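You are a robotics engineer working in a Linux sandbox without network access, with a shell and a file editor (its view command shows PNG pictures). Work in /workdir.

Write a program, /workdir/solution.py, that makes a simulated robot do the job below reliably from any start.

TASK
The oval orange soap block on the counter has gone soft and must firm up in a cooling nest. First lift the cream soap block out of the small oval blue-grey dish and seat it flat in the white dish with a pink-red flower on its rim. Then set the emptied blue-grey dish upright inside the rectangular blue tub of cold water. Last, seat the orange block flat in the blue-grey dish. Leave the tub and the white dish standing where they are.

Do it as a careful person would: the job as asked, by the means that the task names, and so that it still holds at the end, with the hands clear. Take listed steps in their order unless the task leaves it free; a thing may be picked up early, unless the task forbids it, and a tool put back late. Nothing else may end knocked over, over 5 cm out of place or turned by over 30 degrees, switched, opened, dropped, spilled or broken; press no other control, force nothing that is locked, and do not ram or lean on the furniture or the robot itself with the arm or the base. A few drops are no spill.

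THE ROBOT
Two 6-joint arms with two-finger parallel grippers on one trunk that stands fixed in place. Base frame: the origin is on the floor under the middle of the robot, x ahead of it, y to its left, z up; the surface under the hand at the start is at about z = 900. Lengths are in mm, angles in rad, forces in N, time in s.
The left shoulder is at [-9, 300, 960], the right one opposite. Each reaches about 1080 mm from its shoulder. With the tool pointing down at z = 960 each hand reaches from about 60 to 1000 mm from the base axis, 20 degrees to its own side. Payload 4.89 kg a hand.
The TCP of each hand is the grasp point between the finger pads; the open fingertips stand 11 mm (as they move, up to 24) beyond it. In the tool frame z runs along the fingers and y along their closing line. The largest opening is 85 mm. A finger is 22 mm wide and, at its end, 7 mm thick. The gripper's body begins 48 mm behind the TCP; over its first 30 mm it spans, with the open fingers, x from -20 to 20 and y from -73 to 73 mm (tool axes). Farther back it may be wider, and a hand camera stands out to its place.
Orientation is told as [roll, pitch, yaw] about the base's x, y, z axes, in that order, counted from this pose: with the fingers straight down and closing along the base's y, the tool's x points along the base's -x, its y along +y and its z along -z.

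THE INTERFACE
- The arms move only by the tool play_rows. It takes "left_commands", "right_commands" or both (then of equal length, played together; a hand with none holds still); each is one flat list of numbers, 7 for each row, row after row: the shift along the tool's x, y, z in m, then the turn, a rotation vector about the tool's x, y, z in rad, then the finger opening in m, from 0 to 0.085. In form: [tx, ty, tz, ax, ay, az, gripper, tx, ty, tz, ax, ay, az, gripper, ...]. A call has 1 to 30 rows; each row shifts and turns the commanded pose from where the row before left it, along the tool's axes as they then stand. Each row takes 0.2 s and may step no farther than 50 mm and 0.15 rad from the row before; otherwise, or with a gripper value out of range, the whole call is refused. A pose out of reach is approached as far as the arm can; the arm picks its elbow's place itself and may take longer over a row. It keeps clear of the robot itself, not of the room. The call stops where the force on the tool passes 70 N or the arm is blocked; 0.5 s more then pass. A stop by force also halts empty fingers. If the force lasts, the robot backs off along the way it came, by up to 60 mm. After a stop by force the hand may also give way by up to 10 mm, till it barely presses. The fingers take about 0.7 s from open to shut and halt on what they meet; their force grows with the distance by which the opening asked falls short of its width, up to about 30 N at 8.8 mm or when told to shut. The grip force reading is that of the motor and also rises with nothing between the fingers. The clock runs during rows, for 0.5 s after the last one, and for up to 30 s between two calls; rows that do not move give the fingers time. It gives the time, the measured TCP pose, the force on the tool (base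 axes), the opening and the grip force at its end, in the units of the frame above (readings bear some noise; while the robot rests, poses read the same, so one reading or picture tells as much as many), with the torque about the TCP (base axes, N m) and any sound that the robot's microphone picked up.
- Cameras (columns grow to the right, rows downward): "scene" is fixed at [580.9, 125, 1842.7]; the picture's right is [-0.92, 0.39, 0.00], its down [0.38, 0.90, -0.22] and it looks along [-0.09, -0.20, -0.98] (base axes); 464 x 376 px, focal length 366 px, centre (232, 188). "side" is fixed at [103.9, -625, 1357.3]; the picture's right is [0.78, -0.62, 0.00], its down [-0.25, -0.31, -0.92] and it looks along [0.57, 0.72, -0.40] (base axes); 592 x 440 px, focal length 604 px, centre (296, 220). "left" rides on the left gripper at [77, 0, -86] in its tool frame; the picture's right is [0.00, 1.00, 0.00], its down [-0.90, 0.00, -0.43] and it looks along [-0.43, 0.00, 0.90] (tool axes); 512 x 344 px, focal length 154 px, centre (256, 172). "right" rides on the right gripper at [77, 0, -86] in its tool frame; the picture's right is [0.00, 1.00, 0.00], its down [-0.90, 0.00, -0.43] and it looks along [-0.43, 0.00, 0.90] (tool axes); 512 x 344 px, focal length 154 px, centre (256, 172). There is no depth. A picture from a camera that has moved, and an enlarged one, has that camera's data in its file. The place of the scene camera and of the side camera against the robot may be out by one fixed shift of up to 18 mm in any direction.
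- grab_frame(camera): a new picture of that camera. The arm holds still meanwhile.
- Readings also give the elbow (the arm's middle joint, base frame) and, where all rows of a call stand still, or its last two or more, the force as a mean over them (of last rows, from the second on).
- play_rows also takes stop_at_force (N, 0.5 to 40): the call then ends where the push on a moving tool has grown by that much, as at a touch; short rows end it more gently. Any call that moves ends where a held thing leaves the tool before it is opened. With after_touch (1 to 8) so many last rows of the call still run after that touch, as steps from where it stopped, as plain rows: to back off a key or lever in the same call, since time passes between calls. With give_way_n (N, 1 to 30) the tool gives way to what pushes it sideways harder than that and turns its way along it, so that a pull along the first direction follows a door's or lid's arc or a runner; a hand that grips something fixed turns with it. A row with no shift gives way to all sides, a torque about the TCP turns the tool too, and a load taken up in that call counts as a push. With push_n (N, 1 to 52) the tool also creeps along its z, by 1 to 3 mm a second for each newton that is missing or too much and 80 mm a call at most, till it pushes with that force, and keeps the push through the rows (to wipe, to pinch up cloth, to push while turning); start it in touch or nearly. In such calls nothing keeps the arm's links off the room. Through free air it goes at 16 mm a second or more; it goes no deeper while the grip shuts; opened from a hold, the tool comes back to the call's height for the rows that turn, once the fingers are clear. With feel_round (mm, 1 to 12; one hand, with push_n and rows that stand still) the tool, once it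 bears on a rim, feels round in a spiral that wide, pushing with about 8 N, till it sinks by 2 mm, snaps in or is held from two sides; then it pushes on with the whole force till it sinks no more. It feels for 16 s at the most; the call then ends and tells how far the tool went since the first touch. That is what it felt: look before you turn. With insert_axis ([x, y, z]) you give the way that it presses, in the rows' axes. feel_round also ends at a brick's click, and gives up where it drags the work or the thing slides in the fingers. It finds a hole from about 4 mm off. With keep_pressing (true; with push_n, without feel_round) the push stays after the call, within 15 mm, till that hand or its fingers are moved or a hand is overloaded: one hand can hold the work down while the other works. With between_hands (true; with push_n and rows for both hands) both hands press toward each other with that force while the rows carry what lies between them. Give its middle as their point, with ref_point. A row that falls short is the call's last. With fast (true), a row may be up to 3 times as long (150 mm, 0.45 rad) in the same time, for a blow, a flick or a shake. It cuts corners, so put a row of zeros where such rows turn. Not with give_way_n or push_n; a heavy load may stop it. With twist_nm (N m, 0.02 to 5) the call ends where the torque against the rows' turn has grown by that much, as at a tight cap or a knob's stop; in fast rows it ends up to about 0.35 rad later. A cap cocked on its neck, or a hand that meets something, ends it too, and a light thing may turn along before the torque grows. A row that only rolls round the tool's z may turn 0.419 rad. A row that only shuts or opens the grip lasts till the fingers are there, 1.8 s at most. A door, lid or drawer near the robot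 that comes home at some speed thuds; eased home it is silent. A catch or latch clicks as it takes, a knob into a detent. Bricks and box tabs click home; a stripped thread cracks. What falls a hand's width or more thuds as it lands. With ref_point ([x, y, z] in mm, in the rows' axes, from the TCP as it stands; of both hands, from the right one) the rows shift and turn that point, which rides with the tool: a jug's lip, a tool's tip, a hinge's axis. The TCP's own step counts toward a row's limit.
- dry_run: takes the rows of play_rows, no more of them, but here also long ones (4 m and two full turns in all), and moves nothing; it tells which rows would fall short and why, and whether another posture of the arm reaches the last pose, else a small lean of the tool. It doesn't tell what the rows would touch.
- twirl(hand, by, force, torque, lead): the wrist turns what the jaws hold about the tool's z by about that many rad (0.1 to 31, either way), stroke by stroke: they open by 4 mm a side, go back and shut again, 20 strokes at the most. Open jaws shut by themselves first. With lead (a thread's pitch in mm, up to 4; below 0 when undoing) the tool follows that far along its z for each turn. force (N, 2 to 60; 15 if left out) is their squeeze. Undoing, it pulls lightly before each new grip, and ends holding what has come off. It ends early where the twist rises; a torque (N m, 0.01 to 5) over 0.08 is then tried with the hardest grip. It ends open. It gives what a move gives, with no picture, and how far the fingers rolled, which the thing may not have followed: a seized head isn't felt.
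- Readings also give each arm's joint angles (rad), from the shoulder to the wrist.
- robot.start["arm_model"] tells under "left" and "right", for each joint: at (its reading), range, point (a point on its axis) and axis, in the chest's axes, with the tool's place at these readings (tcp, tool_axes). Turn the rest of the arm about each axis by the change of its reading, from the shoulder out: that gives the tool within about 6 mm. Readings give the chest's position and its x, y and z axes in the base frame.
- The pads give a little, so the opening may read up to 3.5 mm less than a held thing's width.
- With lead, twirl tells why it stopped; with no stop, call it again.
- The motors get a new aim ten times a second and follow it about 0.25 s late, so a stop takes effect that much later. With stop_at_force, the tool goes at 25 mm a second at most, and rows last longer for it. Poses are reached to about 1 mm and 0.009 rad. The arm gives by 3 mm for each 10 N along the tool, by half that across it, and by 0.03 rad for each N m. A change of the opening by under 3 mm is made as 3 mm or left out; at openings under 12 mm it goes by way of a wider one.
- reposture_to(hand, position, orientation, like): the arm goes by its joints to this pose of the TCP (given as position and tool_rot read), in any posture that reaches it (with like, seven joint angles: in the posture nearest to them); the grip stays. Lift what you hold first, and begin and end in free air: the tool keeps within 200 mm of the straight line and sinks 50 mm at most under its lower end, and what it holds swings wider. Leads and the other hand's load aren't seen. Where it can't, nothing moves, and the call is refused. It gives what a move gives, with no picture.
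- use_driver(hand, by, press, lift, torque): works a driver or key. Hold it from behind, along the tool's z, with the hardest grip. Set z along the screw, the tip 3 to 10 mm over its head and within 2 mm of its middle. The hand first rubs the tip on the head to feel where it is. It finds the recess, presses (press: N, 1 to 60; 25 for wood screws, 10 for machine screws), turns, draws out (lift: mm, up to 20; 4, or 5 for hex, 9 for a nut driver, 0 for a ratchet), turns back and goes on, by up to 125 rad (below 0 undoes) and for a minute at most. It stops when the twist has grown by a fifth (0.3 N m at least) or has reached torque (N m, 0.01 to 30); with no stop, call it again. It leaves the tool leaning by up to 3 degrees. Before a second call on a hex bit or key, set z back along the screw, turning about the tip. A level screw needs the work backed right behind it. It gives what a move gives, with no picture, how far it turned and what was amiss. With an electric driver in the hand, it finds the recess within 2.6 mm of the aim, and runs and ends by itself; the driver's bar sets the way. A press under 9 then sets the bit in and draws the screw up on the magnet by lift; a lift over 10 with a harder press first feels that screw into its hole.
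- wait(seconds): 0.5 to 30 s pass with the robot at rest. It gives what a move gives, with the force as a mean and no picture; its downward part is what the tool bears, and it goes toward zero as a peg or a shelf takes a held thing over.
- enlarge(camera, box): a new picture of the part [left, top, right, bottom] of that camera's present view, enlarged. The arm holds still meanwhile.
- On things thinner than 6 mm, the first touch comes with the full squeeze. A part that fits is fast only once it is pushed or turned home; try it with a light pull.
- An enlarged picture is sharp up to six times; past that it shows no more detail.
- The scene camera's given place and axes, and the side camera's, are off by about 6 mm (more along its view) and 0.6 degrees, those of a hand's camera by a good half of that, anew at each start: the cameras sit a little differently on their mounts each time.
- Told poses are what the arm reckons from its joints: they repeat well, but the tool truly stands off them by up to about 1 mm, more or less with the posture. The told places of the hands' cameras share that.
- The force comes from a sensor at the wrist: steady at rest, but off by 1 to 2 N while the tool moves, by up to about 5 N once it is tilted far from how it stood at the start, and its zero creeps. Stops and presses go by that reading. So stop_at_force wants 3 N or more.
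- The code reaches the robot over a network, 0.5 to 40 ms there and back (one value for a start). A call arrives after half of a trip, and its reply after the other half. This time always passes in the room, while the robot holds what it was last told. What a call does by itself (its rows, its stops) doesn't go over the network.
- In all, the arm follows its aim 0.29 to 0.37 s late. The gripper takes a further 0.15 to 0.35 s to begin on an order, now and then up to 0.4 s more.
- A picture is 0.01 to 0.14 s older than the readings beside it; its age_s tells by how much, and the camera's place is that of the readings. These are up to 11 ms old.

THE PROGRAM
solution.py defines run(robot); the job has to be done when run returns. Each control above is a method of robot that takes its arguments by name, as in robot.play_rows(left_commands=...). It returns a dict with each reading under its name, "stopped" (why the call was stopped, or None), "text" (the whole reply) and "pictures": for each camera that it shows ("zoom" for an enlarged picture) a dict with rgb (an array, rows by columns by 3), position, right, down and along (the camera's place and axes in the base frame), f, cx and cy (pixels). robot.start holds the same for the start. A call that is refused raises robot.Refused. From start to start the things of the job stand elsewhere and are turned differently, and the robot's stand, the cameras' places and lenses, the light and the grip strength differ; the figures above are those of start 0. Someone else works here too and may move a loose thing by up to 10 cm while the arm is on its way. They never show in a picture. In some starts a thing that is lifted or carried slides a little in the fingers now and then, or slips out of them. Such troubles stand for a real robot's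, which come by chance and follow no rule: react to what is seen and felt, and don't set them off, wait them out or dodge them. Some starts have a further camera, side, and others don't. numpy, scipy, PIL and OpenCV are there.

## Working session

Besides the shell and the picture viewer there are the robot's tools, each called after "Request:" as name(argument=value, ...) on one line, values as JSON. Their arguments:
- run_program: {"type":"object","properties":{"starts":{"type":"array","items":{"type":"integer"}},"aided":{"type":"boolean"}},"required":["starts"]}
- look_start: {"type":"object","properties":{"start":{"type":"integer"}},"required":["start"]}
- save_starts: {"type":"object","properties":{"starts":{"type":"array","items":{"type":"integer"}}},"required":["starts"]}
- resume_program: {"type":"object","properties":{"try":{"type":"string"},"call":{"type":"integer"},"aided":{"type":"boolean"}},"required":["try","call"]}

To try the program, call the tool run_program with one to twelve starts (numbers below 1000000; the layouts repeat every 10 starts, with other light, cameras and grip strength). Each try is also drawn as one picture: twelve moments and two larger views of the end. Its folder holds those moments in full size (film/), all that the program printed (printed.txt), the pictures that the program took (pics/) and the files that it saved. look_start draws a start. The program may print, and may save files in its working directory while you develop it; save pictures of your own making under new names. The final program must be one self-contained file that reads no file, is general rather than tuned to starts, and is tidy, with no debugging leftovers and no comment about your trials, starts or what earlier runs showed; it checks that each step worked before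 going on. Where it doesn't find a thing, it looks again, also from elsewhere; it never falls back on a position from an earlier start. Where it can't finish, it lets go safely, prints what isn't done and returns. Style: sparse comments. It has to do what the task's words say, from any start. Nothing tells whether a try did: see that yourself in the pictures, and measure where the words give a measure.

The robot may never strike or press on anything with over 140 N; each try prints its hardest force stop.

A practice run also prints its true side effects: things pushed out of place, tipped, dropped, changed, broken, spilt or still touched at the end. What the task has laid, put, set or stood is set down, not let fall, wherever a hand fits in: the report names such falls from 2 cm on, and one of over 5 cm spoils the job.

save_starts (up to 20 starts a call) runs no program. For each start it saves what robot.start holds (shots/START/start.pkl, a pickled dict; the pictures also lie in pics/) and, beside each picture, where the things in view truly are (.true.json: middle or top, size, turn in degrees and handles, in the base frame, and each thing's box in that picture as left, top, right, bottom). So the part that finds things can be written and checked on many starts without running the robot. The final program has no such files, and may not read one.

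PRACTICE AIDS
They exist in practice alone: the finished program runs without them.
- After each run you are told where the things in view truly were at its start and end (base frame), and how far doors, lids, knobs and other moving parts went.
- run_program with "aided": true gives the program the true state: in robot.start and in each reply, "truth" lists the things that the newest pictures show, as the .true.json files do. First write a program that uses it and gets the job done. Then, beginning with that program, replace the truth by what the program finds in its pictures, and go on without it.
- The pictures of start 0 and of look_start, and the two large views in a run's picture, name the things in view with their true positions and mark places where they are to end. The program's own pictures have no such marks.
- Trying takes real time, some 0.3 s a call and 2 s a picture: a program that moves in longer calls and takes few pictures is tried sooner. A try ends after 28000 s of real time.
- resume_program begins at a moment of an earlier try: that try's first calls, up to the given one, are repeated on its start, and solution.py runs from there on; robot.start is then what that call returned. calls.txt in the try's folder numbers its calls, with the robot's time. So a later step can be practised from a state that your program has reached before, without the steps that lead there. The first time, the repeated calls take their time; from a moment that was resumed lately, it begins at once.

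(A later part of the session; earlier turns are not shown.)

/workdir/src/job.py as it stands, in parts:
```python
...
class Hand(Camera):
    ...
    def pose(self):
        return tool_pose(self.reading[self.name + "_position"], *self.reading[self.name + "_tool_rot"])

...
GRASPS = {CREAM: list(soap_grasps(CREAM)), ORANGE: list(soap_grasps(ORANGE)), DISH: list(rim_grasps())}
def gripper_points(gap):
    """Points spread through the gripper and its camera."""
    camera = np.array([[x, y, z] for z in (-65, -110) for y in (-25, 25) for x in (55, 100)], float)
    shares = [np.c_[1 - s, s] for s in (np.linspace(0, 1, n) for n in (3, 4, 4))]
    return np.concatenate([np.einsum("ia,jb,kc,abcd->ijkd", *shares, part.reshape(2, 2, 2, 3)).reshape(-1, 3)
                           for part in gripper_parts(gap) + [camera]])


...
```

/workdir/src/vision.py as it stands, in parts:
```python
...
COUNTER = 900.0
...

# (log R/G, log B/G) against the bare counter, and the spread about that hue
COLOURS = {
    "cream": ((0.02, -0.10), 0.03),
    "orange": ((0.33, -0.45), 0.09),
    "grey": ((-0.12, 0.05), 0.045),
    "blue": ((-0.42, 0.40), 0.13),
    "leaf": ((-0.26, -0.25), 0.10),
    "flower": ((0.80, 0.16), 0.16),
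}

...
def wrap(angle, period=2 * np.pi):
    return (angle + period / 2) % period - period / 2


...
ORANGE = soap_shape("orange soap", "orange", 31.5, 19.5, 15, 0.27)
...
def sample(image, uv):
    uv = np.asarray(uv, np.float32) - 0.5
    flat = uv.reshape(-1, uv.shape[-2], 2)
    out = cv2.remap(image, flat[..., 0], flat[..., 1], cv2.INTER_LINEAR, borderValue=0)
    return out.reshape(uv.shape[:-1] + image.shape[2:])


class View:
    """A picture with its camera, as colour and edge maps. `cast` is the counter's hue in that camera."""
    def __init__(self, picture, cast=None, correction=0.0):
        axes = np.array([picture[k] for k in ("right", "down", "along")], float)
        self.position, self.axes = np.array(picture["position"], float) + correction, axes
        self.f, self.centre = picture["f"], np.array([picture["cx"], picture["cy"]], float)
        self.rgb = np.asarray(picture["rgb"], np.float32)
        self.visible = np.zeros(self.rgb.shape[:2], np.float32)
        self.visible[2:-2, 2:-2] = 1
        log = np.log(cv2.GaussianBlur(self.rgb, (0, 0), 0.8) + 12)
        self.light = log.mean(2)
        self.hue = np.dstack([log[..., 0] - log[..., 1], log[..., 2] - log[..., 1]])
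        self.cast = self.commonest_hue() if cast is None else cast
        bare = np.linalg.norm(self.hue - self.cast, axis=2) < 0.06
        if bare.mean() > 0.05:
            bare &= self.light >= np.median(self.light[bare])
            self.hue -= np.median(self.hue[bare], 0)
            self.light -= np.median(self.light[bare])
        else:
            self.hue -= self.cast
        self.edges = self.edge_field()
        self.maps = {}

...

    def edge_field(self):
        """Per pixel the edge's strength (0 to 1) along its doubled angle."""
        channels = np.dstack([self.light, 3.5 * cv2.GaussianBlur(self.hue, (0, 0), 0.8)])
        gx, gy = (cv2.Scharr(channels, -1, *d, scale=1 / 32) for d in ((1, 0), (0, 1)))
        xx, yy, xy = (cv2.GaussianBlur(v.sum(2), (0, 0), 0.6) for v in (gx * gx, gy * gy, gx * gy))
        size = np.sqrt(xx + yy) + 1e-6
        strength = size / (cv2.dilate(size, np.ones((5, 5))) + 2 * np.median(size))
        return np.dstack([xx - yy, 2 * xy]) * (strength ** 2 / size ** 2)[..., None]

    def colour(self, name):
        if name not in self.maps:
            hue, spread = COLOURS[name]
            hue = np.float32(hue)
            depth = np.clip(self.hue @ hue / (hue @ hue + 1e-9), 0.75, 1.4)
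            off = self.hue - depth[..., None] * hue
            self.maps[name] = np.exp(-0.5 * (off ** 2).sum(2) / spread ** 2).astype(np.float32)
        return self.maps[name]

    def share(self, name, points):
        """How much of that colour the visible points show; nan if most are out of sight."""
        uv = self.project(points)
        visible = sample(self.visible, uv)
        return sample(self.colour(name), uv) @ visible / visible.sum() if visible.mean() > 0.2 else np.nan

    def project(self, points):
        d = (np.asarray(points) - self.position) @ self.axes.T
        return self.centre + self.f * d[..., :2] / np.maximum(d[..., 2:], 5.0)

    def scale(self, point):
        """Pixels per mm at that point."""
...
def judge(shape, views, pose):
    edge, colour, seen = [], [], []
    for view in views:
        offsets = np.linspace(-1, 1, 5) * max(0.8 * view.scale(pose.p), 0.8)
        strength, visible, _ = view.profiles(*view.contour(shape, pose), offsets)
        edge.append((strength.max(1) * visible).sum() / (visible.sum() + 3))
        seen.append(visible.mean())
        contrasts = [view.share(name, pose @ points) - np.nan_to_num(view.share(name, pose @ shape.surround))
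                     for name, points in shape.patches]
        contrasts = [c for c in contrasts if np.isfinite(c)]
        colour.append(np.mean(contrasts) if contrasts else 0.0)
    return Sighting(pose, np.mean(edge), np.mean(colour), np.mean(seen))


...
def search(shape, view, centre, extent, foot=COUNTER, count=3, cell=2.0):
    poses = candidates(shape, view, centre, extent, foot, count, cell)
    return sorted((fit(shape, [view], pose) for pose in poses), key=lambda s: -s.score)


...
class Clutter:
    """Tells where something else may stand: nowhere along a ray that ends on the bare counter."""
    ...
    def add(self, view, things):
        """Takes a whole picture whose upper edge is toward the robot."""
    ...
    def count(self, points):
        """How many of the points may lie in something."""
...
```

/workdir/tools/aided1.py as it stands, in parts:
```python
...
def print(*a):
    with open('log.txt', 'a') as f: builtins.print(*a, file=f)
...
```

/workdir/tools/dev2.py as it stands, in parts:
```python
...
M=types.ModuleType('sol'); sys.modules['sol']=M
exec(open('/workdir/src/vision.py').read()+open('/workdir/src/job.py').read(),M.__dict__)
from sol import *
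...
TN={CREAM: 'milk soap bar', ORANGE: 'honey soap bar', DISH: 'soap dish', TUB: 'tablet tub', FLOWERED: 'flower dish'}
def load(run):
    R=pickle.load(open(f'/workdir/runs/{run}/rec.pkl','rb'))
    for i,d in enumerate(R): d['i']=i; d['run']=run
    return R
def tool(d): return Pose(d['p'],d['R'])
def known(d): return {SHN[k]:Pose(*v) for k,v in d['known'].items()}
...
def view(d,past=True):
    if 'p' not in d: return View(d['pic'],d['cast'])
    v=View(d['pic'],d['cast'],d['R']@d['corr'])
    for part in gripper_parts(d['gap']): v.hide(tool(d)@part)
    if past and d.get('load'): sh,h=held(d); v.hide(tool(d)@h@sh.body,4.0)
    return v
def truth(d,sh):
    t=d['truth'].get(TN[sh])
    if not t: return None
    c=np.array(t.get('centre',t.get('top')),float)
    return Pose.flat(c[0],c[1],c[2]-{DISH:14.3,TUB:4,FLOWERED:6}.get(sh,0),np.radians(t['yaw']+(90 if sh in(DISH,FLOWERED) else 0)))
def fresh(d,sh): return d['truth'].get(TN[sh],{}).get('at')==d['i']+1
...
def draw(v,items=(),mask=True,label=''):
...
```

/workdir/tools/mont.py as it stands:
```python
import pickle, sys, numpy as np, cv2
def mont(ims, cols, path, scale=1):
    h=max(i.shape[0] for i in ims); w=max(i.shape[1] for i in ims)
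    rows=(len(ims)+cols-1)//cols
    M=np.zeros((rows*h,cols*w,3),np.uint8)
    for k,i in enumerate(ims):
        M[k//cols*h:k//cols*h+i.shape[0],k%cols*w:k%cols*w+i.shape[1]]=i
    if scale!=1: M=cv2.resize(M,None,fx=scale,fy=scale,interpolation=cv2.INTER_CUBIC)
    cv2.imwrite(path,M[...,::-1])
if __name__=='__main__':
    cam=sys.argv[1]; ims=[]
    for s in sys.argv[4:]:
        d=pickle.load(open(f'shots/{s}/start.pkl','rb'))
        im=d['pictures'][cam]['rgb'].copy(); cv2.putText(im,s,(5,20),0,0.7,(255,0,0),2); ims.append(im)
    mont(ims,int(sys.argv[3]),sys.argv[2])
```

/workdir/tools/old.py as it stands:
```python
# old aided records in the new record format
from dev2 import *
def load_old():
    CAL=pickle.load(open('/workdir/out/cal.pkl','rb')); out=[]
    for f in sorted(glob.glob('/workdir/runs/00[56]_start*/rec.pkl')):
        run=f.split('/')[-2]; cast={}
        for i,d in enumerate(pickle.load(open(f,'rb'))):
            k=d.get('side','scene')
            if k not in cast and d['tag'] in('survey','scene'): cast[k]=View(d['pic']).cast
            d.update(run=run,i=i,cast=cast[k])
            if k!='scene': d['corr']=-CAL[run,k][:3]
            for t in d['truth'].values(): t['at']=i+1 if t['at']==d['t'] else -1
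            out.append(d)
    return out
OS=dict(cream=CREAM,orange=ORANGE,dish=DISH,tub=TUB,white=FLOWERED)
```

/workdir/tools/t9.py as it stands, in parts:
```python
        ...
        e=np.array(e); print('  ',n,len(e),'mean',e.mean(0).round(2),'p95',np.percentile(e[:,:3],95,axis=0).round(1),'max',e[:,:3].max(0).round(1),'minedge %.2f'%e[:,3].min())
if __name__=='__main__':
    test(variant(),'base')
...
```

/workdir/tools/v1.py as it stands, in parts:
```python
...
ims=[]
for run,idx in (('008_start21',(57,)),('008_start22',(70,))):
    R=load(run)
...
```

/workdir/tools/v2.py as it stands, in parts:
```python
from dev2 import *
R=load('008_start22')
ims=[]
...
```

```bash
cd /workdir && cp -r src out/src_v1 && python - <<'EOF'
import re
s=open('src/vision.py').read()
old=s[s.index("        log = np.log(cv2.GaussianBlur(self.rgb, (0, 0), 0.8) + 12)"):s.index("    def edge_field(self):")]
new='''        smooth = cv2.GaussianBlur(self.rgb, (0, 0), 0.8)
        self.burnt = np.clip((smooth.max(2) - 242) / 8, 0, 1)
        log = np.log(smooth + 12)
        self.light = log.mean(2)
        self.hue = log[..., ::2] - log[..., 1:2]
        self.cast = tint = self.commonest_hue() if cast is None else cast
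        bare = (np.linalg.norm(self.hue - tint, axis=2) < 0.06) & (self.burnt == 0)
        if bare.mean() > 0.05:
            bare &= self.light >= np.median(self.light[bare])
            tint = np.median(self.hue[bare], 0)
        self.light -= np.median(self.light[bare]) if bare.any() else np.median(self.light)
        # all channels are cut off where the first one saturates, so that burnt-out parts have no hue
        gains = np.insert(tint, 1, 0)
        log = np.minimum(log - gains, np.log(252 + 12, dtype=np.float32) - gains.max())
        self.hue = log[..., ::2] - log[..., 1:2]
        self.edges = self.edge_field()
        self.maps = {}

    def commonest_hue(self):
        """Of the brighter half of the working area."""
        xs, ys = np.meshgrid(np.arange(480, 800, 8), np.arange(-500, 500, 8))
        uv = self.project(np.c_[xs.ravel(), ys.ravel(), np.full(xs.size, COUNTER)])
        uv = uv[sample(self.visible * (1 - self.burnt), uv) > 0.99]
        light = sample(self.light, uv)
        hues = sample(self.hue, uv)[light >= np.median(light)]
        hue = np.median(hues, 0)
        for spread in (0.1, 0.05, 0.03):
            hue = np.average(hues, 0, np.exp(-0.5 * ((hues - hue) ** 2).sum(1) / spread ** 2) + 1e-12)
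        return hue.astype(np.float32)

'''
s=s.replace(old,new)
old=s[s.index("    def colour(self, name):"):s.index("    def project(self, points):")]
new='''    def colour(self, name):
        if name not in self.maps:
            hue, spread, palest = COLOURS[name]
            hue = np.float32(hue)
            depth = np.clip(self.hue @ hue / (hue @ hue), palest, 1.4)
            off = self.hue - depth[..., None] * hue
            self.maps[name] = np.exp(-0.5 * (off ** 2).sum(2) / (spread * np.minimum(depth + 0.25, 1)) ** 2)
        return self.maps[name]

    def share(self, name, points, excuse=0.0):
        """How much of that colour the visible points show; nan if most are out of sight.

        `excuse` is how far burnt-out points are let off.
        """
        uv = self.project(points)
        visible, colour = sample(self.visible, uv), sample(self.colour(name), uv)
        weight = visible * (1 - excuse * sample(self.burnt, uv) * (1 - colour))
        return colour @ visible / weight.sum() if visible.mean() > 0.2 else np.nan

'''
s=s.replace(old,new)
s=s.replace('''# (log R/G, log B/G) against the bare counter, and the spread about that hue
COLOURS = {
    "cream": ((0.02, -0.10), 0.03),
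    "orange": ((0.33, -0.45), 0.09),
    "grey": ((-0.12, 0.05), 0.045),
    "blue": ((-0.42, 0.40), 0.13),
    "leaf": ((-0.26, -0.25), 0.10),
    "flower": ((0.80, 0.16), 0.16),
}''','''# (log R/G, log B/G) against the bare counter, the spread about that hue, and how pale glare may make it
COLOURS = {
    "cream": ((0.02, -0.10), 0.03, 0.7),
    "orange": ((0.33, -0.45), 0.09, 0.65),
    "grey": ((-0.12, 0.05), 0.045, 0.7),
    "blue": ((-0.42, 0.40), 0.13, 0.6),
    "leaf": ((-0.26, -0.25), 0.10, 0.35),
    "flower": ((0.80, 0.16), 0.16, 0.25),
}''')
s=s.replace("contrasts = [view.share(name, pose @ points) - np","contrasts = [view.share(name, pose @ points, 0.85) - np")
open('src/vision.py','w').write(s)
EOF
sed -i 's#^exec(open.*#import os\nSRC=os.environ.get("SRC","/workdir/src")\nexec(open(SRC+"/vision.py").read()+open(SRC+"/job.py").read(),M.__dict__)#' tools/dev2.py
cat > tools/b1.py <<'EOF'
# true / false match benchmark: python b1.py out.pkl [gain]
from old import *
from multiprocessing import Pool
cv2.setNumThreads(1)
gain=float(sys.argv[2]) if len(sys.argv)>2 else 0
def recs():
    R=load_old()
    for f in sorted(glob.glob('/workdir/runs/*/rec.pkl')):
        run=f.split('/')[-2]
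        if int(run[:3])>=7 and run not in SKIP: R+=load(run)[:62 if run in('008_start21','008_start22') else None]
    return R
SKIP=set()
R=recs()
# per camera: gain so that the counter's brighter part stands at `gain` (0: as taken), cast from the first whole picture
G={};C={}
def lit(d):
    k=d['run'],d.get('side','scene'); p=dict(d['pic']); p['rgb']=np.clip(np.asarray(p['rgb'],np.float32)*G[k],0,255); return p
for d in R:
    k=d['run'],d.get('side','scene')
    if k not in G and not d.get('zoom',d['pic']['f']>400):
        v=View(d['pic']); xs,ys=np.meshgrid(np.arange(470,680,6),np.arange(-450,450,6))
        uv=v.project(np.c_[xs.ravel(),ys.ravel(),np.full(xs.size,900.)]); uv=uv[sample(v.visible,uv)>.99]
        if len(uv)<200: continue
        G[k]=max(1,gain/np.percentile(sample(v.rgb,uv).max(1),75)); C[k]=View(lit(d)).cast
def ok(d):
    k=d['run'],d.get('side','scene')
    return k in G and d['pic']['f']>(200 if 'p' in d else 500) and not d.get('load') and not any(w in d['tag'] for w in('still','check','held','hold','carry','lower','hover')) and d.get('gap',85)>80
J=[d for d in R if ok(d)]
def one(n):
    d=dict(J[n]); k=d['run'],d.get('side','scene'); d['pic']=lit(d); d['cast']=C[k]
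    v=view(d); out=[]
    ray=v.axes[2]+v.axes[0]*(v.rgb.shape[1]/2-v.centre[0])/v.f+v.axes[1]*(v.rgb.shape[0]/2-v.centre[1])/v.f
    mid=v.position+ray*(915-v.position[2])/ray[2]
    if ray[2]>-.3: return out
    for sh in TN:
        T=truth(d,sh); near=T is not None and np.linalg.norm((T.p-mid)[:2])<45
        pos=near and fresh(d,sh) and d['truth'][TN[sh]].get('tilt',0)<4
        if not pos and (n+list(TN).index(sh))%3: continue
        if not pos and T is not None and not fresh(d,sh) and np.linalg.norm((T.p-mid)[:2])<150: continue
        foot=T.p[2]-sh.rest if near else 900
        S=search(sh,v,mid[:2],(60,60),foot)
        for j,s in enumerate(S):
            e=np.linalg.norm((s.pose.p-T.p)[:2]) if T is not None else 999
            yaw=abs(wrap(s.pose.yaw-T.yaw,sh.period)) if T is not None else 9
            lim=4 if 'p' in d and v.position[2]<1200 else 25
            kind='true' if e<lim and yaw<.2 else 'false' if e>2*sh.half[0] else 'part'
            if j==0 or kind=='false': out.append((sh.name,kind,pos,d['run'],d['i'],k[1],s.score,s.edge,s.colour,s.seen,e,s.pose.p))
    return out
if __name__=='__main__':
    t=time.time()
    with Pool(2) as P: O=sum(P.map(one,range(len(J)),chunksize=8),[])
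    pickle.dump(O,open(sys.argv[1],'wb')); print(len(J),len(O),time.time()-t)
EOF
cat > tools/b1s.py <<'EOF'
import pickle,sys,numpy as np
np.set_printoptions(suppress=True,precision=2,linewidth=200)
for f in sys.argv[1:]:
    O=pickle.load(open(f,'rb')); print('==',f)
    for n in sorted({o[0] for o in O}):
        T=[o for o in O if o[0]==n and o[1]=='true' and o[2] and o[9]>.6]; F=[o for o in O if o[0]==n and o[1]=='false']; M=[o for o in O if o[0]==n and o[2] and o[1]=='part']
        q=lambda L,k,p: np.percentile([o[k] for o in L],p)
        print('%-15s true %3d score'%(n,len(T)),q(T,6,[0,2,10,50]),'edge',q(T,7,[0,2,50]),'col',q(T,8,[0,2,50]),'| false score',q(F,6,[99,100]),'edge',q(F,7,[99,100]),'col',q(F,8,[99,100]),'| off',len(M))
EOF
cd tools && (SRC=/workdir/out/src_v1 python b1.py ../out/b_old.pkl; python b1.py ../out/b_new.pkl) && python b1s.py ../out/b_old.pkl ../out/b_new.pkl
```

```text
207 1060 47.071786403656006
207 1059 39.20576882362366
== ../out/b_old.pkl
blue tub        true 116 score [0.39 0.49 0.56 0.63] edge [0.54 0.55 0.67] col [0.61 0.84 0.94] | false score [0.02 0.02] edge [0.3  0.33] col [0.17 0.27] | off 5
blue-grey dish  true 106 score [0.19 0.2  0.22 0.36] edge [0.28 0.29 0.48] col [0.61 0.62 0.81] | false score [0.03 0.04] edge [0.33 0.34] col [0.18 0.2 ] | off 0
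cream soap      true  37 score [0.16 0.24 0.6  0.69] edge [0.62 0.62 0.7 ] col [0.24 0.35 0.97] | false score [0.03 0.04] edge [0.64 0.68] col [0.19 0.24] | off 0
flowered dish   true  20 score [0.36 0.37 0.39 0.47] edge [0.46 0.48 0.56] col [0.65 0.66 0.83] | false score [0.   0.01] edge [0.37 0.37] col [0.02 0.02] | off 0
orange soap     true  50 score [0.6  0.6  0.62 0.66] edge [0.65 0.65 0.72] col [0.81 0.84 0.94] | false score [0. 0.] edge [0.53 0.53] col [0.   0.01] | off 0
== ../out/b_new.pkl
blue tub        true 115 score [0.45 0.49 0.57 0.64] edge [0.54 0.55 0.67] col [0.7  0.89 0.95] | false score [0.02 0.02] edge [0.3  0.33] col [0.19 0.27] | off 6
blue-grey dish  true 106 score [0.19 0.2  0.23 0.37] edge [0.28 0.29 0.48] col [0.62 0.65 0.81] | false score [0.04 0.04] edge [0.33 0.34] col [0.19 0.21] | off 0
cream soap      true  37 score [0.57 0.59 0.61 0.69] edge [0.62 0.62 0.71] col [0.82 0.83 0.97] | false score [0.03 0.04] edge [0.64 0.68] col [0.19 0.24] | off 0
flowered dish   true  20 score [0.34 0.34 0.36 0.46] edge [0.46 0.48 0.56] col [0.6  0.61 0.82] | false score [0.02 0.04] edge [0.37 0.37] col [0.12 0.17] | off 0
orange soap     true  50 score [0.6  0.6  0.62 0.68] edge [0.65 0.65 0.72] col [0.85 0.85 0.94] | false score [0. 0.] edge [0.53 0.58] col [0.01 0.02] | off 0
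```

```bash
cd /workdir/tools && python - <<'EOF'
s=open('b1.py').read()
s=s.replace("pos=near and fresh(d,sh) and d['truth']","pos=near and d['truth']")
s=s.replace("            if j==0 or kind","            if kind!='true' and pos and not fresh(d,sh) and s.score>.25: continue\n            if j==0 or kind")
open('b1.py','w').write(s)
EOF
SRC=/workdir/out/src_v1 python b1.py ../out/b_old.pkl; for g in 0 270 320; do python b1.py ../out/b_new$g.pkl $g; done;  python b1s.py ../out/b_old.pkl ../out/b_new0.pkl ../out/b_new270.pkl ../out/b_new320.pkl
```

```text
207 1060 40.83176231384277
207 1059 43.27834153175354
207 1061 42.58126378059387
207 1061 43.240801095962524
== ../out/b_old.pkl
blue tub        true 116 score [0.39 0.49 0.56 0.63] edge [0.54 0.55 0.67] col [0.61 0.84 0.94] | false score [0.02 0.02] edge [0.3  0.33] col [0.17 0.27] | off 5
blue-grey dish  true 106 score [0.19 0.2  0.22 0.36] edge [0.28 0.29 0.48] col [0.61 0.62 0.81] | false score [0.03 0.04] edge [0.33 0.34] col [0.18 0.2 ] | off 0
cream soap      true  37 score [0.16 0.24 0.6  0.69] edge [0.62 0.62 0.7 ] col [0.24 0.35 0.97] | false score [0.03 0.04] edge [0.64 0.68] col [0.19 0.24] | off 0
flowered dish   true  20 score [0.36 0.37 0.39 0.47] edge [0.46 0.48 0.56] col [0.65 0.66 0.83] | false score [0.   0.01] edge [0.37 0.37] col [0.02 0.02] | off 0
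orange soap     true  50 score [0.6  0.6  0.62 0.66] edge [0.65 0.65 0.72] col [0.81 0.84 0.94] | false score [0. 0.] edge [0.53 0.53] col [0.   0.01] | off 0
== ../out/b_new0.pkl
blue tub        true 115 score [0.45 0.49 0.57 0.64] edge [0.54 0.55 0.67] col [0.7  0.89 0.95] | false score [0.02 0.02] edge [0.3  0.33] col [0.19 0.27] | off 6
blue-grey dish  true 106 score [0.19 0.2  0.23 0.37] edge [0.28 0.29 0.48] col [0.62 0.65 0.81] | false score [0.04 0.04] edge [0.33 0.34] col [0.19 0.21] | off 0
cream soap      true  37 score [0.57 0.59 0.61 0.69] edge [0.62 0.62 0.71] col [0.82 0.83 0.97] | false score [0.03 0.04] edge [0.64 0.68] col [0.19 0.24] | off 0
flowered dish   true  20 score [0.34 0.34 0.36 0.46] edge [0.46 0.48 0.56] col [0.6  0.61 0.82] | false score [0.02 0.04] edge [0.37 0.37] col [0.12 0.17] | off 0
orange soap     true  50 score [0.6  0.6  0.62 0.68] edge [0.65 0.65 0.72] col [0.85 0.85 0.94] | false score [0. 0.] edge [0.53 0.58] col [0.01 0.02] | off 0
== ../out/b_new270.pkl
blue tub        true 116 score [0.45 0.48 0.55 0.62] edge [0.54 0.55 0.67] col [0.73 0.84 0.94] | false score [0.04 0.04] edge [0.3  0.33] col [0.2  0.22] | off 5
blue-grey dish  true 106 score [0.2  0.2  0.23 0.37] edge [0.28 0.29 0.48] col [0.62 0.64 0.8 ] | false score [0.05 0.06] edge [0.32 0.32] col [0.27 0.31] | off 0
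cream soap      true  37 score [0.39 0.39 0.51 0.65] edge [0.62 0.62 0.71] col [0.48 0.49 0.94] | false score [0.06 0.08] edge [0.68 0.68] col [0.29 0.57] | off 0
flowered dish   true  20 score [0.32 0.32 0.34 0.43] edge [0.45 0.47 0.55] col [0.56 0.58 0.79] | false score [0.03 0.03] edge [0.38 0.52] col [0.17 0.2 ] | off 0
orange soap     true  50 score [0.56 0.57 0.59 0.68] edge [0.65 0.66 0.72] col [0.82 0.83 0.94] | false score [0. 0.] edge [0.56 0.69] col [0.01 0.01] | off 0
== ../out/b_new320.pkl
blue tub        true 115 score [0.43 0.47 0.49 0.59] edge [0.53 0.54 0.66] col [0.71 0.73 0.91] | false score [0.04 0.05] edge [0.31 0.32] col [0.28 0.38] | off 6
blue-grey dish  true 103 score [0.19 0.2  0.23 0.37] edge [0.28 0.3  0.5 ] col [0.61 0.62 0.78] | false score [0.1  0.17] edge [0.32 0.35] col [0.59 0.73] | off 3
cream soap      true  37 score [0.2  0.2  0.3  0.53] edge [0.63 0.64 0.72] col [0.23 0.23 0.77] | false score [0.08 0.09] edge [0.68 0.68] col [0.22 0.5 ] | off 0
flowered dish   true  20 score [0.3  0.3  0.33 0.42] edge [0.43 0.44 0.56] col [0.54 0.56 0.78] | false score [0.04 0.04] edge [0.39 0.4 ] col [0.2 0.3] | off 0
orange soap     true  50 score [0.55 0.56 0.58 0.66] edge [0.65 0.66 0.72] col [0.66 0.68 0.92] | false score [0. 0.] edge [0.59 0.7 ] col [0.01 0.01] | off 0
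```

```bash
cd /workdir/tools && sed -i "s/'carry','lower','hover'/'carry','\/lower','hover'/" b1.py && SRC=/workdir/out/src_v1 python b1.py ../out/b_old.pkl; for g in 0 270 320; do python b1.py ../out/b_new$g.pkl $g; done;  python b1s.py ../out/b_old.pkl ../out/b_new0.pkl ../out/b_new270.pkl ../out/b_new320.pkl
```

```text
354 1787 70.91472864151001
354 1788 65.63895893096924
354 1790 70.15437126159668
354 1790 68.19250535964966
== ../out/b_old.pkl
blue tub        true 116 score [0.39 0.49 0.56 0.63] edge [0.54 0.55 0.67] col [0.61 0.84 0.94] | false score [0.01 0.02] edge [0.3  0.36] col [0.1  0.12] | off 5
blue-grey dish  true 122 score [0.19 0.2  0.24 0.37] edge [0.28 0.29 0.49] col [0.61 0.63 0.81] | false score [0.05 0.06] edge [0.34 0.36] col [0.18 0.22] | off 0
cream soap      true 114 score [0.07 0.08 0.16 0.54] edge [0.36 0.47 0.59] col [0.16 0.17 0.96] | false score [0.03 0.05] edge [0.62 0.64] col [0.25 0.27] | off 1
flowered dish   true 118 score [0.1  0.1  0.11 0.26] edge [0.38 0.42 0.5 ] col [0.2  0.24 0.52] | false score [0.07 0.07] edge [0.36 0.37] col [0.46 0.49] | off 12
orange soap     true  50 score [0.6  0.6  0.62 0.66] edge [0.65 0.65 0.72] col [0.81 0.84 0.94] | false score [0.12 0.12] edge [0.53 0.56] col [0.39 0.4 ] | off 0
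== ../out/b_new0.pkl
blue tub        true 115 score [0.45 0.49 0.57 0.64] edge [0.54 0.55 0.67] col [0.7  0.89 0.95] | false score [0.02 0.02] edge [0.3  0.36] col [0.12 0.15] | off 6
blue-grey dish  true 122 score [0.19 0.2  0.25 0.37] edge [0.28 0.29 0.49] col [0.62 0.66 0.81] | false score [0.05 0.06] edge [0.34 0.36] col [0.2  0.21] | off 0
cream soap      true 113 score [0.21 0.32 0.43 0.55] edge [0.36 0.45 0.59] col [0.55 0.71 0.96] | false score [0.04 0.06] edge [0.62 0.64] col [0.25 0.27] | off 2
flowered dish   true 118 score [0.28 0.28 0.3  0.37] edge [0.37 0.43 0.51] col [0.59 0.6  0.76] | false score [0.07 0.07] edge [0.36 0.37] col [0.45 0.46] | off 12
orange soap     true  50 score [0.6  0.6  0.62 0.68] edge [0.65 0.65 0.72] col [0.85 0.85 0.94] | false score [0.12 0.12] edge [0.54 0.6 ] col [0.39 0.4 ] | off 0
== ../out/b_new270.pkl
blue tub        true 116 score [0.45 0.48 0.55 0.62] edge [0.54 0.55 0.67] col [0.73 0.84 0.94] | false score [0.03 0.04] edge [0.3  0.36] col [0.14 0.15] | off 5
blue-grey dish  true 122 score [0.2  0.2  0.24 0.38] edge [0.28 0.29 0.5 ] col [0.62 0.64 0.8 ] | false score [0.05 0.06] edge [0.36 0.38] col [0.21 0.25] | off 0
cream soap      true 110 score [0.24 0.34 0.37 0.52] edge [0.42 0.48 0.61] col [0.48 0.52 0.89] | false score [0.06 0.09] edge [0.62 0.65] col [0.33 0.51] | off 5
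flowered dish   true 117 score [0.25 0.26 0.27 0.36] edge [0.35 0.41 0.5 ] col [0.56 0.58 0.74] | false score [0.07 0.08] edge [0.37 0.41] col [0.44 0.45] | off 13
orange soap     true  50 score [0.56 0.57 0.59 0.68] edge [0.65 0.66 0.72] col [0.82 0.83 0.94] | false score [0.12 0.12] edge [0.57 0.66] col [0.38 0.4 ] | off 0
== ../out/b_new320.pkl
blue tub        true 115 score [0.43 0.47 0.49 0.59] edge [0.53 0.54 0.66] col [0.71 0.73 0.91] | false score [0.04 0.04] edge [0.31 0.36] col [0.19 0.22] | off 6
blue-grey dish  true 119 score [0.19 0.21 0.25 0.39] edge [0.28 0.3  0.51] col [0.56 0.62 0.79] | false score [0.09 0.17] edge [0.4  0.43] col [0.47 0.73] | off 3
cream soap      true  98 score [0.15 0.19 0.3  0.44] edge [0.53 0.54 0.69] col [0.23 0.23 0.78] | false score [0.08 0.09] edge [0.62 0.65] col [0.6  0.64] | off 17
flowered dish   true 105 score [0.2  0.21 0.22 0.35] edge [0.29 0.32 0.5 ] col [0.47 0.54 0.71] | false score [0.07 0.09] edge [0.39 0.41] col [0.44 0.51] | off 25
orange soap     true  50 score [0.55 0.56 0.58 0.66] edge [0.65 0.66 0.72] col [0.66 0.68 0.92] | false score [0.11 0.13] edge [0.61 0.62] col [0.39 0.41] | off 0
```

```bash
cd /workdir/tools && python - <<'EOF'
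import pickle,numpy as np
for f in ('b_new0','b_new320'):
    O=pickle.load(open(f'../out/{f}.pkl','rb')); print(f)
    for o in O:
        if (o[2] and o[1]=='part') or (o[1]=='false' and o[6]>.1) or (o[1]=='true' and o[2] and o[0]=='cream soap' and o[6]<.25): print(' ',o[0][:6],o[1],o[3],o[4],o[5],'s%.2f e%.2f c%.2f v%.2f err %.1f'%o[6:11])
EOF
```

```text
b_new0
  orange false 007_start0 7 left s0.12 e0.32 c0.37 v1.00 err 990.6
  orange false 007_start0 7 left s0.12 e0.32 c0.37 v1.00 err 990.6
  flower part 007_start0 13 left s0.40 e0.51 c0.78 v1.00 err 4.7
  flower part 007_start0 14 left s0.41 e0.52 c0.77 v1.00 err 4.6
  flower part 007_start0 15 left s0.51 e0.56 c0.90 v1.00 err 4.1
  flower part 007_start8 10 left s0.36 e0.53 c0.68 v1.00 err 4.3
  flower part 007_start8 13 left s0.49 e0.60 c0.82 v1.00 err 4.4
  flower part 008_start21 10 left s0.30 e0.40 c0.75 v1.00 err 5.1
  flower part 008_start21 11 left s0.31 e0.42 c0.73 v1.00 err 5.1
  flower part 008_start21 12 left s0.37 e0.46 c0.79 v1.00 err 4.9
  cream  part 008_start21 36 scene s0.22 e0.34 c0.65 v1.00 err 21.6
  cream  part 008_start21 56 scene s0.22 e0.34 c0.64 v1.00 err 21.6
  cream  true 008_start22 32 left s0.24 e0.36 c0.66 v1.00 err 1.7
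  cream  true 008_start22 61 left s0.21 e0.38 c0.55 v1.00 err 3.3
  blue t part 008_start23 29 right s0.52 e0.59 c0.87 v1.00 err 4.8
  orange false 008_start24 6 left s0.11 e0.27 c0.40 v1.00 err 1029.7
  orange false 008_start24 6 left s0.10 e0.27 c0.38 v1.00 err 1030.3
  orange false 008_start24 9 left s0.11 e0.29 c0.39 v1.00 err 1030.2
  blue t part 008_start24 35 right s0.69 e0.71 c0.96 v0.92 err 5.2
  orange false 008_start25 7 left s0.12 e0.36 c0.34 v1.00 err 1051.8
  orange false 008_start25 7 left s0.12 e0.36 c0.34 v1.00 err 1051.7
  flower part 008_start26 12 left s0.34 e0.44 c0.76 v1.00 err 7.1
  flower part 008_start26 13 left s0.33 e0.46 c0.71 v1.00 err 7.0
  flower part 008_start26 14 left s0.43 e0.48 c0.90 v1.00 err 5.6
  flower part 008_start26 15 left s0.30 e0.42 c0.72 v1.00 err 5.5
  blue t part 008_start26 30 right s0.68 e0.71 c0.95 v0.98 err 6.8
  blue t part 008_start26 31 right s0.70 e0.73 c0.95 v0.98 err 6.5
  blue t part 008_start26 32 right s0.64 e0.69 c0.93 v0.96 err 5.5
  blue t part 008_start26 33 right s0.70 e0.75 c0.93 v0.92 err 6.2
b_new320
  cream  true 005_start2 5 left s0.20 e0.86 c0.23 v1.00 err 1.3
  cream  true 005_start2 6 left s0.20 e0.86 c0.23 v1.00 err 1.7
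  blue-g part 005_start2 6 left s0.43 e0.65 c0.67 v1.00 err 5.6
  blue-g false 005_start2 18 right s0.17 e0.23 c0.73 v1.00 err 222.8
  blue-g false 005_start2 18 right s0.10 e0.18 c0.59 v1.00 err 221.5
  blue-g false 005_start2 18 right s0.10 e0.17 c0.60 v1.00 err 215.1
  orange false 007_start0 7 left s0.11 e0.32 c0.33 v1.00 err 990.6
  flower part 007_start0 13 left s0.37 e0.50 c0.73 v1.00 err 4.7
  flower part 007_start0 14 left s0.37 e0.52 c0.71 v1.00 err 4.5
  flower part 007_start0 15 left s0.48 e0.57 c0.84 v1.00 err 4.0
  flower part 007_start8 10 left s0.30 e0.50 c0.61 v1.00 err 6.4
  flower part 007_start8 12 left s0.41 e0.54 c0.75 v1.00 err 4.4
  flower part 007_start8 13 left s0.39 e0.59 c0.67 v1.00 err 4.1
  flower part 008_start21 10 left s0.21 e0.32 c0.64 v1.00 err 4.5
  flower part 008_start21 11 left s0.23 e0.35 c0.67 v1.00 err 4.6
  flower part 008_start21 12 left s0.31 e0.42 c0.73 v1.00 err 6.3
  flower part 008_start21 14 left s0.14 e0.24 c0.59 v1.00 err 8.3
  flower part 008_start21 33 left s0.11 e0.19 c0.59 v1.00 err 10.8
  cream  part 008_start21 36 scene s0.13 e0.34 c0.38 v1.00 err 21.3
  flower part 008_start21 40 left s0.15 e0.25 c0.59 v1.00 err 8.4
  flower part 008_start21 43 left s0.08 e0.26 c0.31 v1.00 err 6.1
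  flower part 008_start21 46 left s0.08 e0.26 c0.30 v1.00 err 6.0
  flower part 008_start21 48 left s0.11 e0.19 c0.57 v1.00 err 10.7
  flower part 008_start21 50 left s0.08 e0.27 c0.30 v1.00 err 6.0
  cream  part 008_start21 56 scene s0.12 e0.34 c0.36 v1.00 err 21.3
  flower part 008_start21 57 left s0.14 e0.23 c0.59 v1.00 err 8.6
  flower part 008_start21 59 left s0.08 e0.27 c0.31 v1.00 err 5.9
  blue-g part 008_start22 14 right s0.35 e0.55 c0.63 v1.00 err 2.6
  cream  true 008_start22 22 left s0.19 e0.84 c0.23 v1.00 err 0.8
  cream  true 008_start22 23 left s0.19 e0.84 c0.23 v1.00 err 0.9
  cream  part 008_start22 32 left s0.09 e0.29 c0.32 v1.00 err 10.3
  cream  part 008_start22 33 left s0.11 e0.27 c0.39 v1.00 err 11.3
  cream  part 008_start22 35 left s0.13 e0.30 c0.44 v1.00 err 1.2
  cream  part 008_start22 38 left s0.15 e0.32 c0.46 v1.00 err 1.6
  cream  part 008_start22 41 scene s0.15 e0.29 c0.50 v1.00 err 22.5
  cream  part 008_start22 42 left s0.12 e0.30 c0.40 v1.00 err 2.1
  cream  part 008_start22 44 left s0.14 e0.31 c0.47 v1.00 err 1.8
  cream  part 008_start22 47 left s0.12 e0.29 c0.42 v1.00 err 1.2
  cream  part 008_start22 48 left s0.14 e0.30 c0.47 v1.00 err 1.5
  cream  part 008_start22 51 scene s0.16 e0.29 c0.53 v1.00 err 24.6
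  cream  part 008_start22 52 left s0.13 e0.30 c0.42 v1.00 err 1.9
  cream  part 008_start22 54 left s0.14 e0.30 c0.47 v1.00 err 1.0
  cream  part 008_start22 57 left s0.14 e0.30 c0.47 v1.00 err 1.2
  cream  part 008_start22 60 scene s0.15 e0.28 c0.52 v1.00 err 24.5
  cream  part 008_start22 61 left s0.11 e0.28 c0.37 v1.00 err 1.9
  blue t part 008_start23 29 right s0.50 e0.60 c0.84 v1.00 err 4.8
  orange false 008_start24 6 left s0.11 e0.27 c0.40 v1.00 err 1029.7
  orange false 008_start24 6 left s0.10 e0.27 c0.38 v1.00 err 1030.4
  orange false 008_start24 9 left s0.12 e0.30 c0.41 v1.00 err 1029.9
  orange false 008_start24 9 left s0.11 e0.29 c0.37 v1.00 err 1031.3
  blue t part 008_start24 35 right s0.54 e0.66 c0.81 v0.91 err 5.5
  orange false 008_start25 7 left s0.13 e0.36 c0.36 v1.00 err 1052.0
  orange false 008_start25 7 left s0.13 e0.36 c0.36 v1.00 err 1051.9
  flower part 008_start25 13 left s0.30 e0.41 c0.74 v1.00 err 4.1
  flower part 008_start25 14 left s0.33 e0.43 c0.76 v1.00 err 4.7
  flower part 008_start25 16 left s0.37 e0.48 c0.76 v1.00 err 6.0
  cream  true 008_start25 29 left s0.20 e0.61 c0.33 v1.00 err 0.5
  cream  true 008_start25 66 left s0.15 e0.58 c0.26 v1.00 err 2.2
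  cream  true 008_start25 67 left s0.21 e0.60 c0.35 v1.00 err 3.4
  cream  true 008_start26 9 left s0.22 e0.83 c0.26 v1.00 err 6.5
  flower part 008_start26 12 left s0.32 e0.47 c0.69 v1.00 err 7.0
  flower part 008_start26 13 left s0.36 e0.52 c0.70 v1.00 err 7.1
  flower part 008_start26 14 left s0.47 e0.55 c0.85 v1.00 err 5.9
  flower part 008_start26 15 left s0.33 e0.49 c0.66 v0.99 err 6.1
  blue t part 008_start26 30 right s0.63 e0.70 c0.90 v0.98 err 7.1
  blue t part 008_start26 31 right s0.65 e0.72 c0.89 v0.99 err 6.7
  blue t part 008_start26 32 right s0.60 e0.68 c0.89 v0.96 err 5.7
  blue t part 008_start26 33 right s0.59 e0.70 c0.84 v0.92 err 6.0
  blue-g part 008_start26 43 right s0.41 e0.57 c0.73 v1.00 err 4.6
```

```bash
cd /workdir/tools && cat u1.py; grep -h "plan" ../runs/00[78]_*/log.txt | cut -c1-220
```

```text
from dev2 import *
ims=[]
for run,ids in (('007_start0',(1,3,21,38,61+1,64)),('007_start8',(1,3,18))):
    R=load(run); K=known(R[13])
    for i in ids:
        d=R[i]; v=view(d); c=Clutter(); c.add(v,K if i<5 else known(d))
        im=draw(v,label=f'{run} {i}',mask=False); im[c.records[0][2]>0]//=np.array([1,3,3],np.uint8); im[c.records[0][2]>0,0]=200; ims.append(im)
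mont(ims,3,'/workdir/out/a.png')
ims=[]
R=load('007_start0')
for i in (47,48,50,52,54,56):
    d=R[i]; sh,h=held(d); ims.append(draw(view(d,False),[(sh,tool(d)@h,(255,0,0))],label=str(i))); print(i,d['truth']['soap dish'],d['p'])
R=load('007_start8')
for i in (60,62,64):
    d=R[i]; ims.append(draw(view(d),[(DISH,truth(d,DISH),(0,255,0))],label=str(i)))
mont(ims,3,'/workdir/out/b.png')
  27.7   #21 plan (cream flowered) -> (0.1 G0 3.1) gap 85.1 [ 585.4   18.7 1029.5][ 0. -0.  0.]
  77.8   #38 plan (blue-grey blue) -> (21.2 G0 0.0) gap 85.1 [ 580.6   20.3 1029.4][-0. -0. -0.]
 100.1   #44 plan (blue-grey blue) -> (21.2 G0 0.0) gap 85.1 [ 579.1   20.5 1029.6][0. 0. 0.]
 141.5   #64 plan (orange blue-grey) -> (38.0 G0 0.0) gap 85.1 [ 621.5 -325.5 1029.9][ 0. -0.  0.]
  24.2   #18 plan (cream flowered) -> (17.3 G1 0.0) gap 85.2 [ 484.9  119.3 1029.1][0. 0. 0.]
  74.6   #35 plan (blue-grey blue) -> (11.3 G0 0.0) gap 85.2 [ 480.2  120.4 1030.2][-0.  0.  0.]
  89.9   #41 plan (blue-grey blue) -> (10.2 G3 3.1) gap 84.8 [ 414.3  179.8 1030.3][ 0. -0. -0.]
 122.0   #55 plan (orange blue-grey) -> (1.0 G0 3.1) gap 84.8 [ 548.  -223.9 1030.3][0. 0. 0.]
  23.9   #18 plan (cream flowered) -> (5.1 G0 0.0) [0, 4, 0, 20, 0, 0, 0, 0, 12, 20, 12, 4, 0, 0, 0, 0]
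  27.1   #24 plan (cream flowered) -> (1.1 G0 0.0) [0, 0, 0, 8, 0, 0, 0, 0, 6, 8, 6, 0, 0, 0, 0, 0]
  25.1   #18 plan (cream flowered) -> (0.0 G0 3.1) [0, 10, 0, 0, 0, 0, 0, 0, 34, 0, 34, 10, 0, 0, 0, 0]
  76.9   #35 plan (blue-grey blue) -> (18.9 G1 0.0) [8, 4, 8, 60, 8, 4, 8, 4, 8, 4, 8, 4, 8, 60, 8, 4]
 111.2   #49 plan (orange blue-grey) -> (32.0 G2 3.1) [92, 30, 92, 28, 12, 52, 12, 40, 2, 28, 2, 30, 28, 40, 28, 52]
  27.6   #22 plan (cream flowered) -> (0.2 G0 3.1) [0, 6, 0, 0, 0, 2, 0, 12, 12, 0, 12, 6, 0, 12, 0, 2]
  78.8   #39 plan (blue-grey blue) -> (6.1 G0 0.0) [0, 0, 0, 0, 0, 0, 0, 0, 2, 0, 2, 0, 2, 0, 2, 0]
 113.0   #53 plan (orange blue-grey) -> (6.5 G0 3.1) [4, 0, 4, 0, 6, 0, 6, 0, 4, 0, 4, 0, 0, 0, 0, 0]
  25.2   #21 plan (cream flowered) -> (0.3 G0 0.0) [0, 0, 0, 16, 0, 0, 0, 0, 6, 16, 6, 0, 0, 0, 0, 0]
  75.6   #38 plan (blue-grey blue) -> (10.0 G1 3.1) [2, 6, 2, 0, 0, 0, 0, 4, 0, 4, 0, 0, 0, 0, 0, 6]
 110.9   #52 plan (orange blue-grey) -> (22.1 G3 0.0) [20, 0, 20, 0, 32, 2, 32, 10, 20, 0, 20, 0, 0, 10, 0, 2]
  25.6   #20 plan (cream flowered) -> (0.8 G0 3.1) [0, 0, 0, 0, 0, 8, 0, 0, 16, 0, 16, 0, 0, 0, 0, 8]
  75.5   #37 plan (blue-grey blue) -> (9.6 G1 3.1) [4, 0, 4, 0, 4, 6, 4, 0, 2, 0, 2, 6, 2, 0, 2, 0]
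  99.3   #44 plan (blue-grey blue) -> (6.1 G1 3.1) [2, 0, 2, 0, 0, 6, 0, 0, 0, 0, 0, 6, 0, 0, 0, 0]
 134.3   #58 plan (orange blue-grey) -> (89.2 G2 0.0) [182, 0, 182, 0, 258, 0, 258, 0, 88, 0, 88, 0, 260, 0, 260, 0]
```

```bash
cd /workdir/tools && cat > u4.py <<'EOF'
from dev2 import *
def clutter_upto(R,n):
    c=Clutter(); ids=[]
    K0=known(next(d for d in R if 'calibrate' in d['tag']))
    for d in R[:n+1]:
        if d['zoom'] or 'p' not in d: continue
        if d['i'] in(1,3): c.add(view(d),K0); ids.append(d['i'])
        elif d['tag'].count('/')==0 and d['tag'].startswith('transfer'): c.add(view(d),known(d)); ids.append(d['i'])
    return c,ids
if __name__=='__main__':
  ims=[]
  for run,n in (('008_start26',58),('008_start25',52),('008_start23',49)):
    R=load(run); c,ids=clutter_upto(R,n); K=known(R[n]); print(run,ids)
    bad=[]
    for g in GRASPS[ORANGE]:
        pts=K[ORANGE]@g.tool@gripper_points(g.opening)
        b=np.array([c.count(np.array([p,p]))>0 for p in pts]); print(b.sum(), pts[b][:,2].min().round() if b.any() else '', pts[b][:,2].max().round() if b.any() else ''); bad.append(pts[b])
    for k in (1,-2,-1):
        v,vis,occ=c.records[k]
        im=draw(v,label=f'{run} {ids[k]}',mask=False); im[occ>0]//=np.array([1,2,2],np.uint8); im[occ>0,0]=200
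        for b,col in zip(bad[::2],((0,255,0),(0,255,255))):
            for u in v.project(b): cv2.circle(im,(int(u[0]),int(u[1])),1,col,-1)
        ims.append(im)
  mont(ims,3,'/workdir/out/a.png',1.2)
EOF
python u4.py
```

```text
008_start26 [1, 3, 17, 20, 35, 37, 41, 44, 56, 58]
91 976.0 1038.0
129 931.0 1032.0
44 976.0 1014.0
130 931.0 1032.0
008_start25 [1, 3, 18, 21, 36, 38, 50, 52]
10 947.0 1014.0
16 987.0 1032.0
10 947.0 1014.0
0  
008_start23 [1, 3, 15, 18, 33, 35, 47, 49]
45 994.0 1038.0
6 977.0 997.0
0  
14 977.0 1032.0
```

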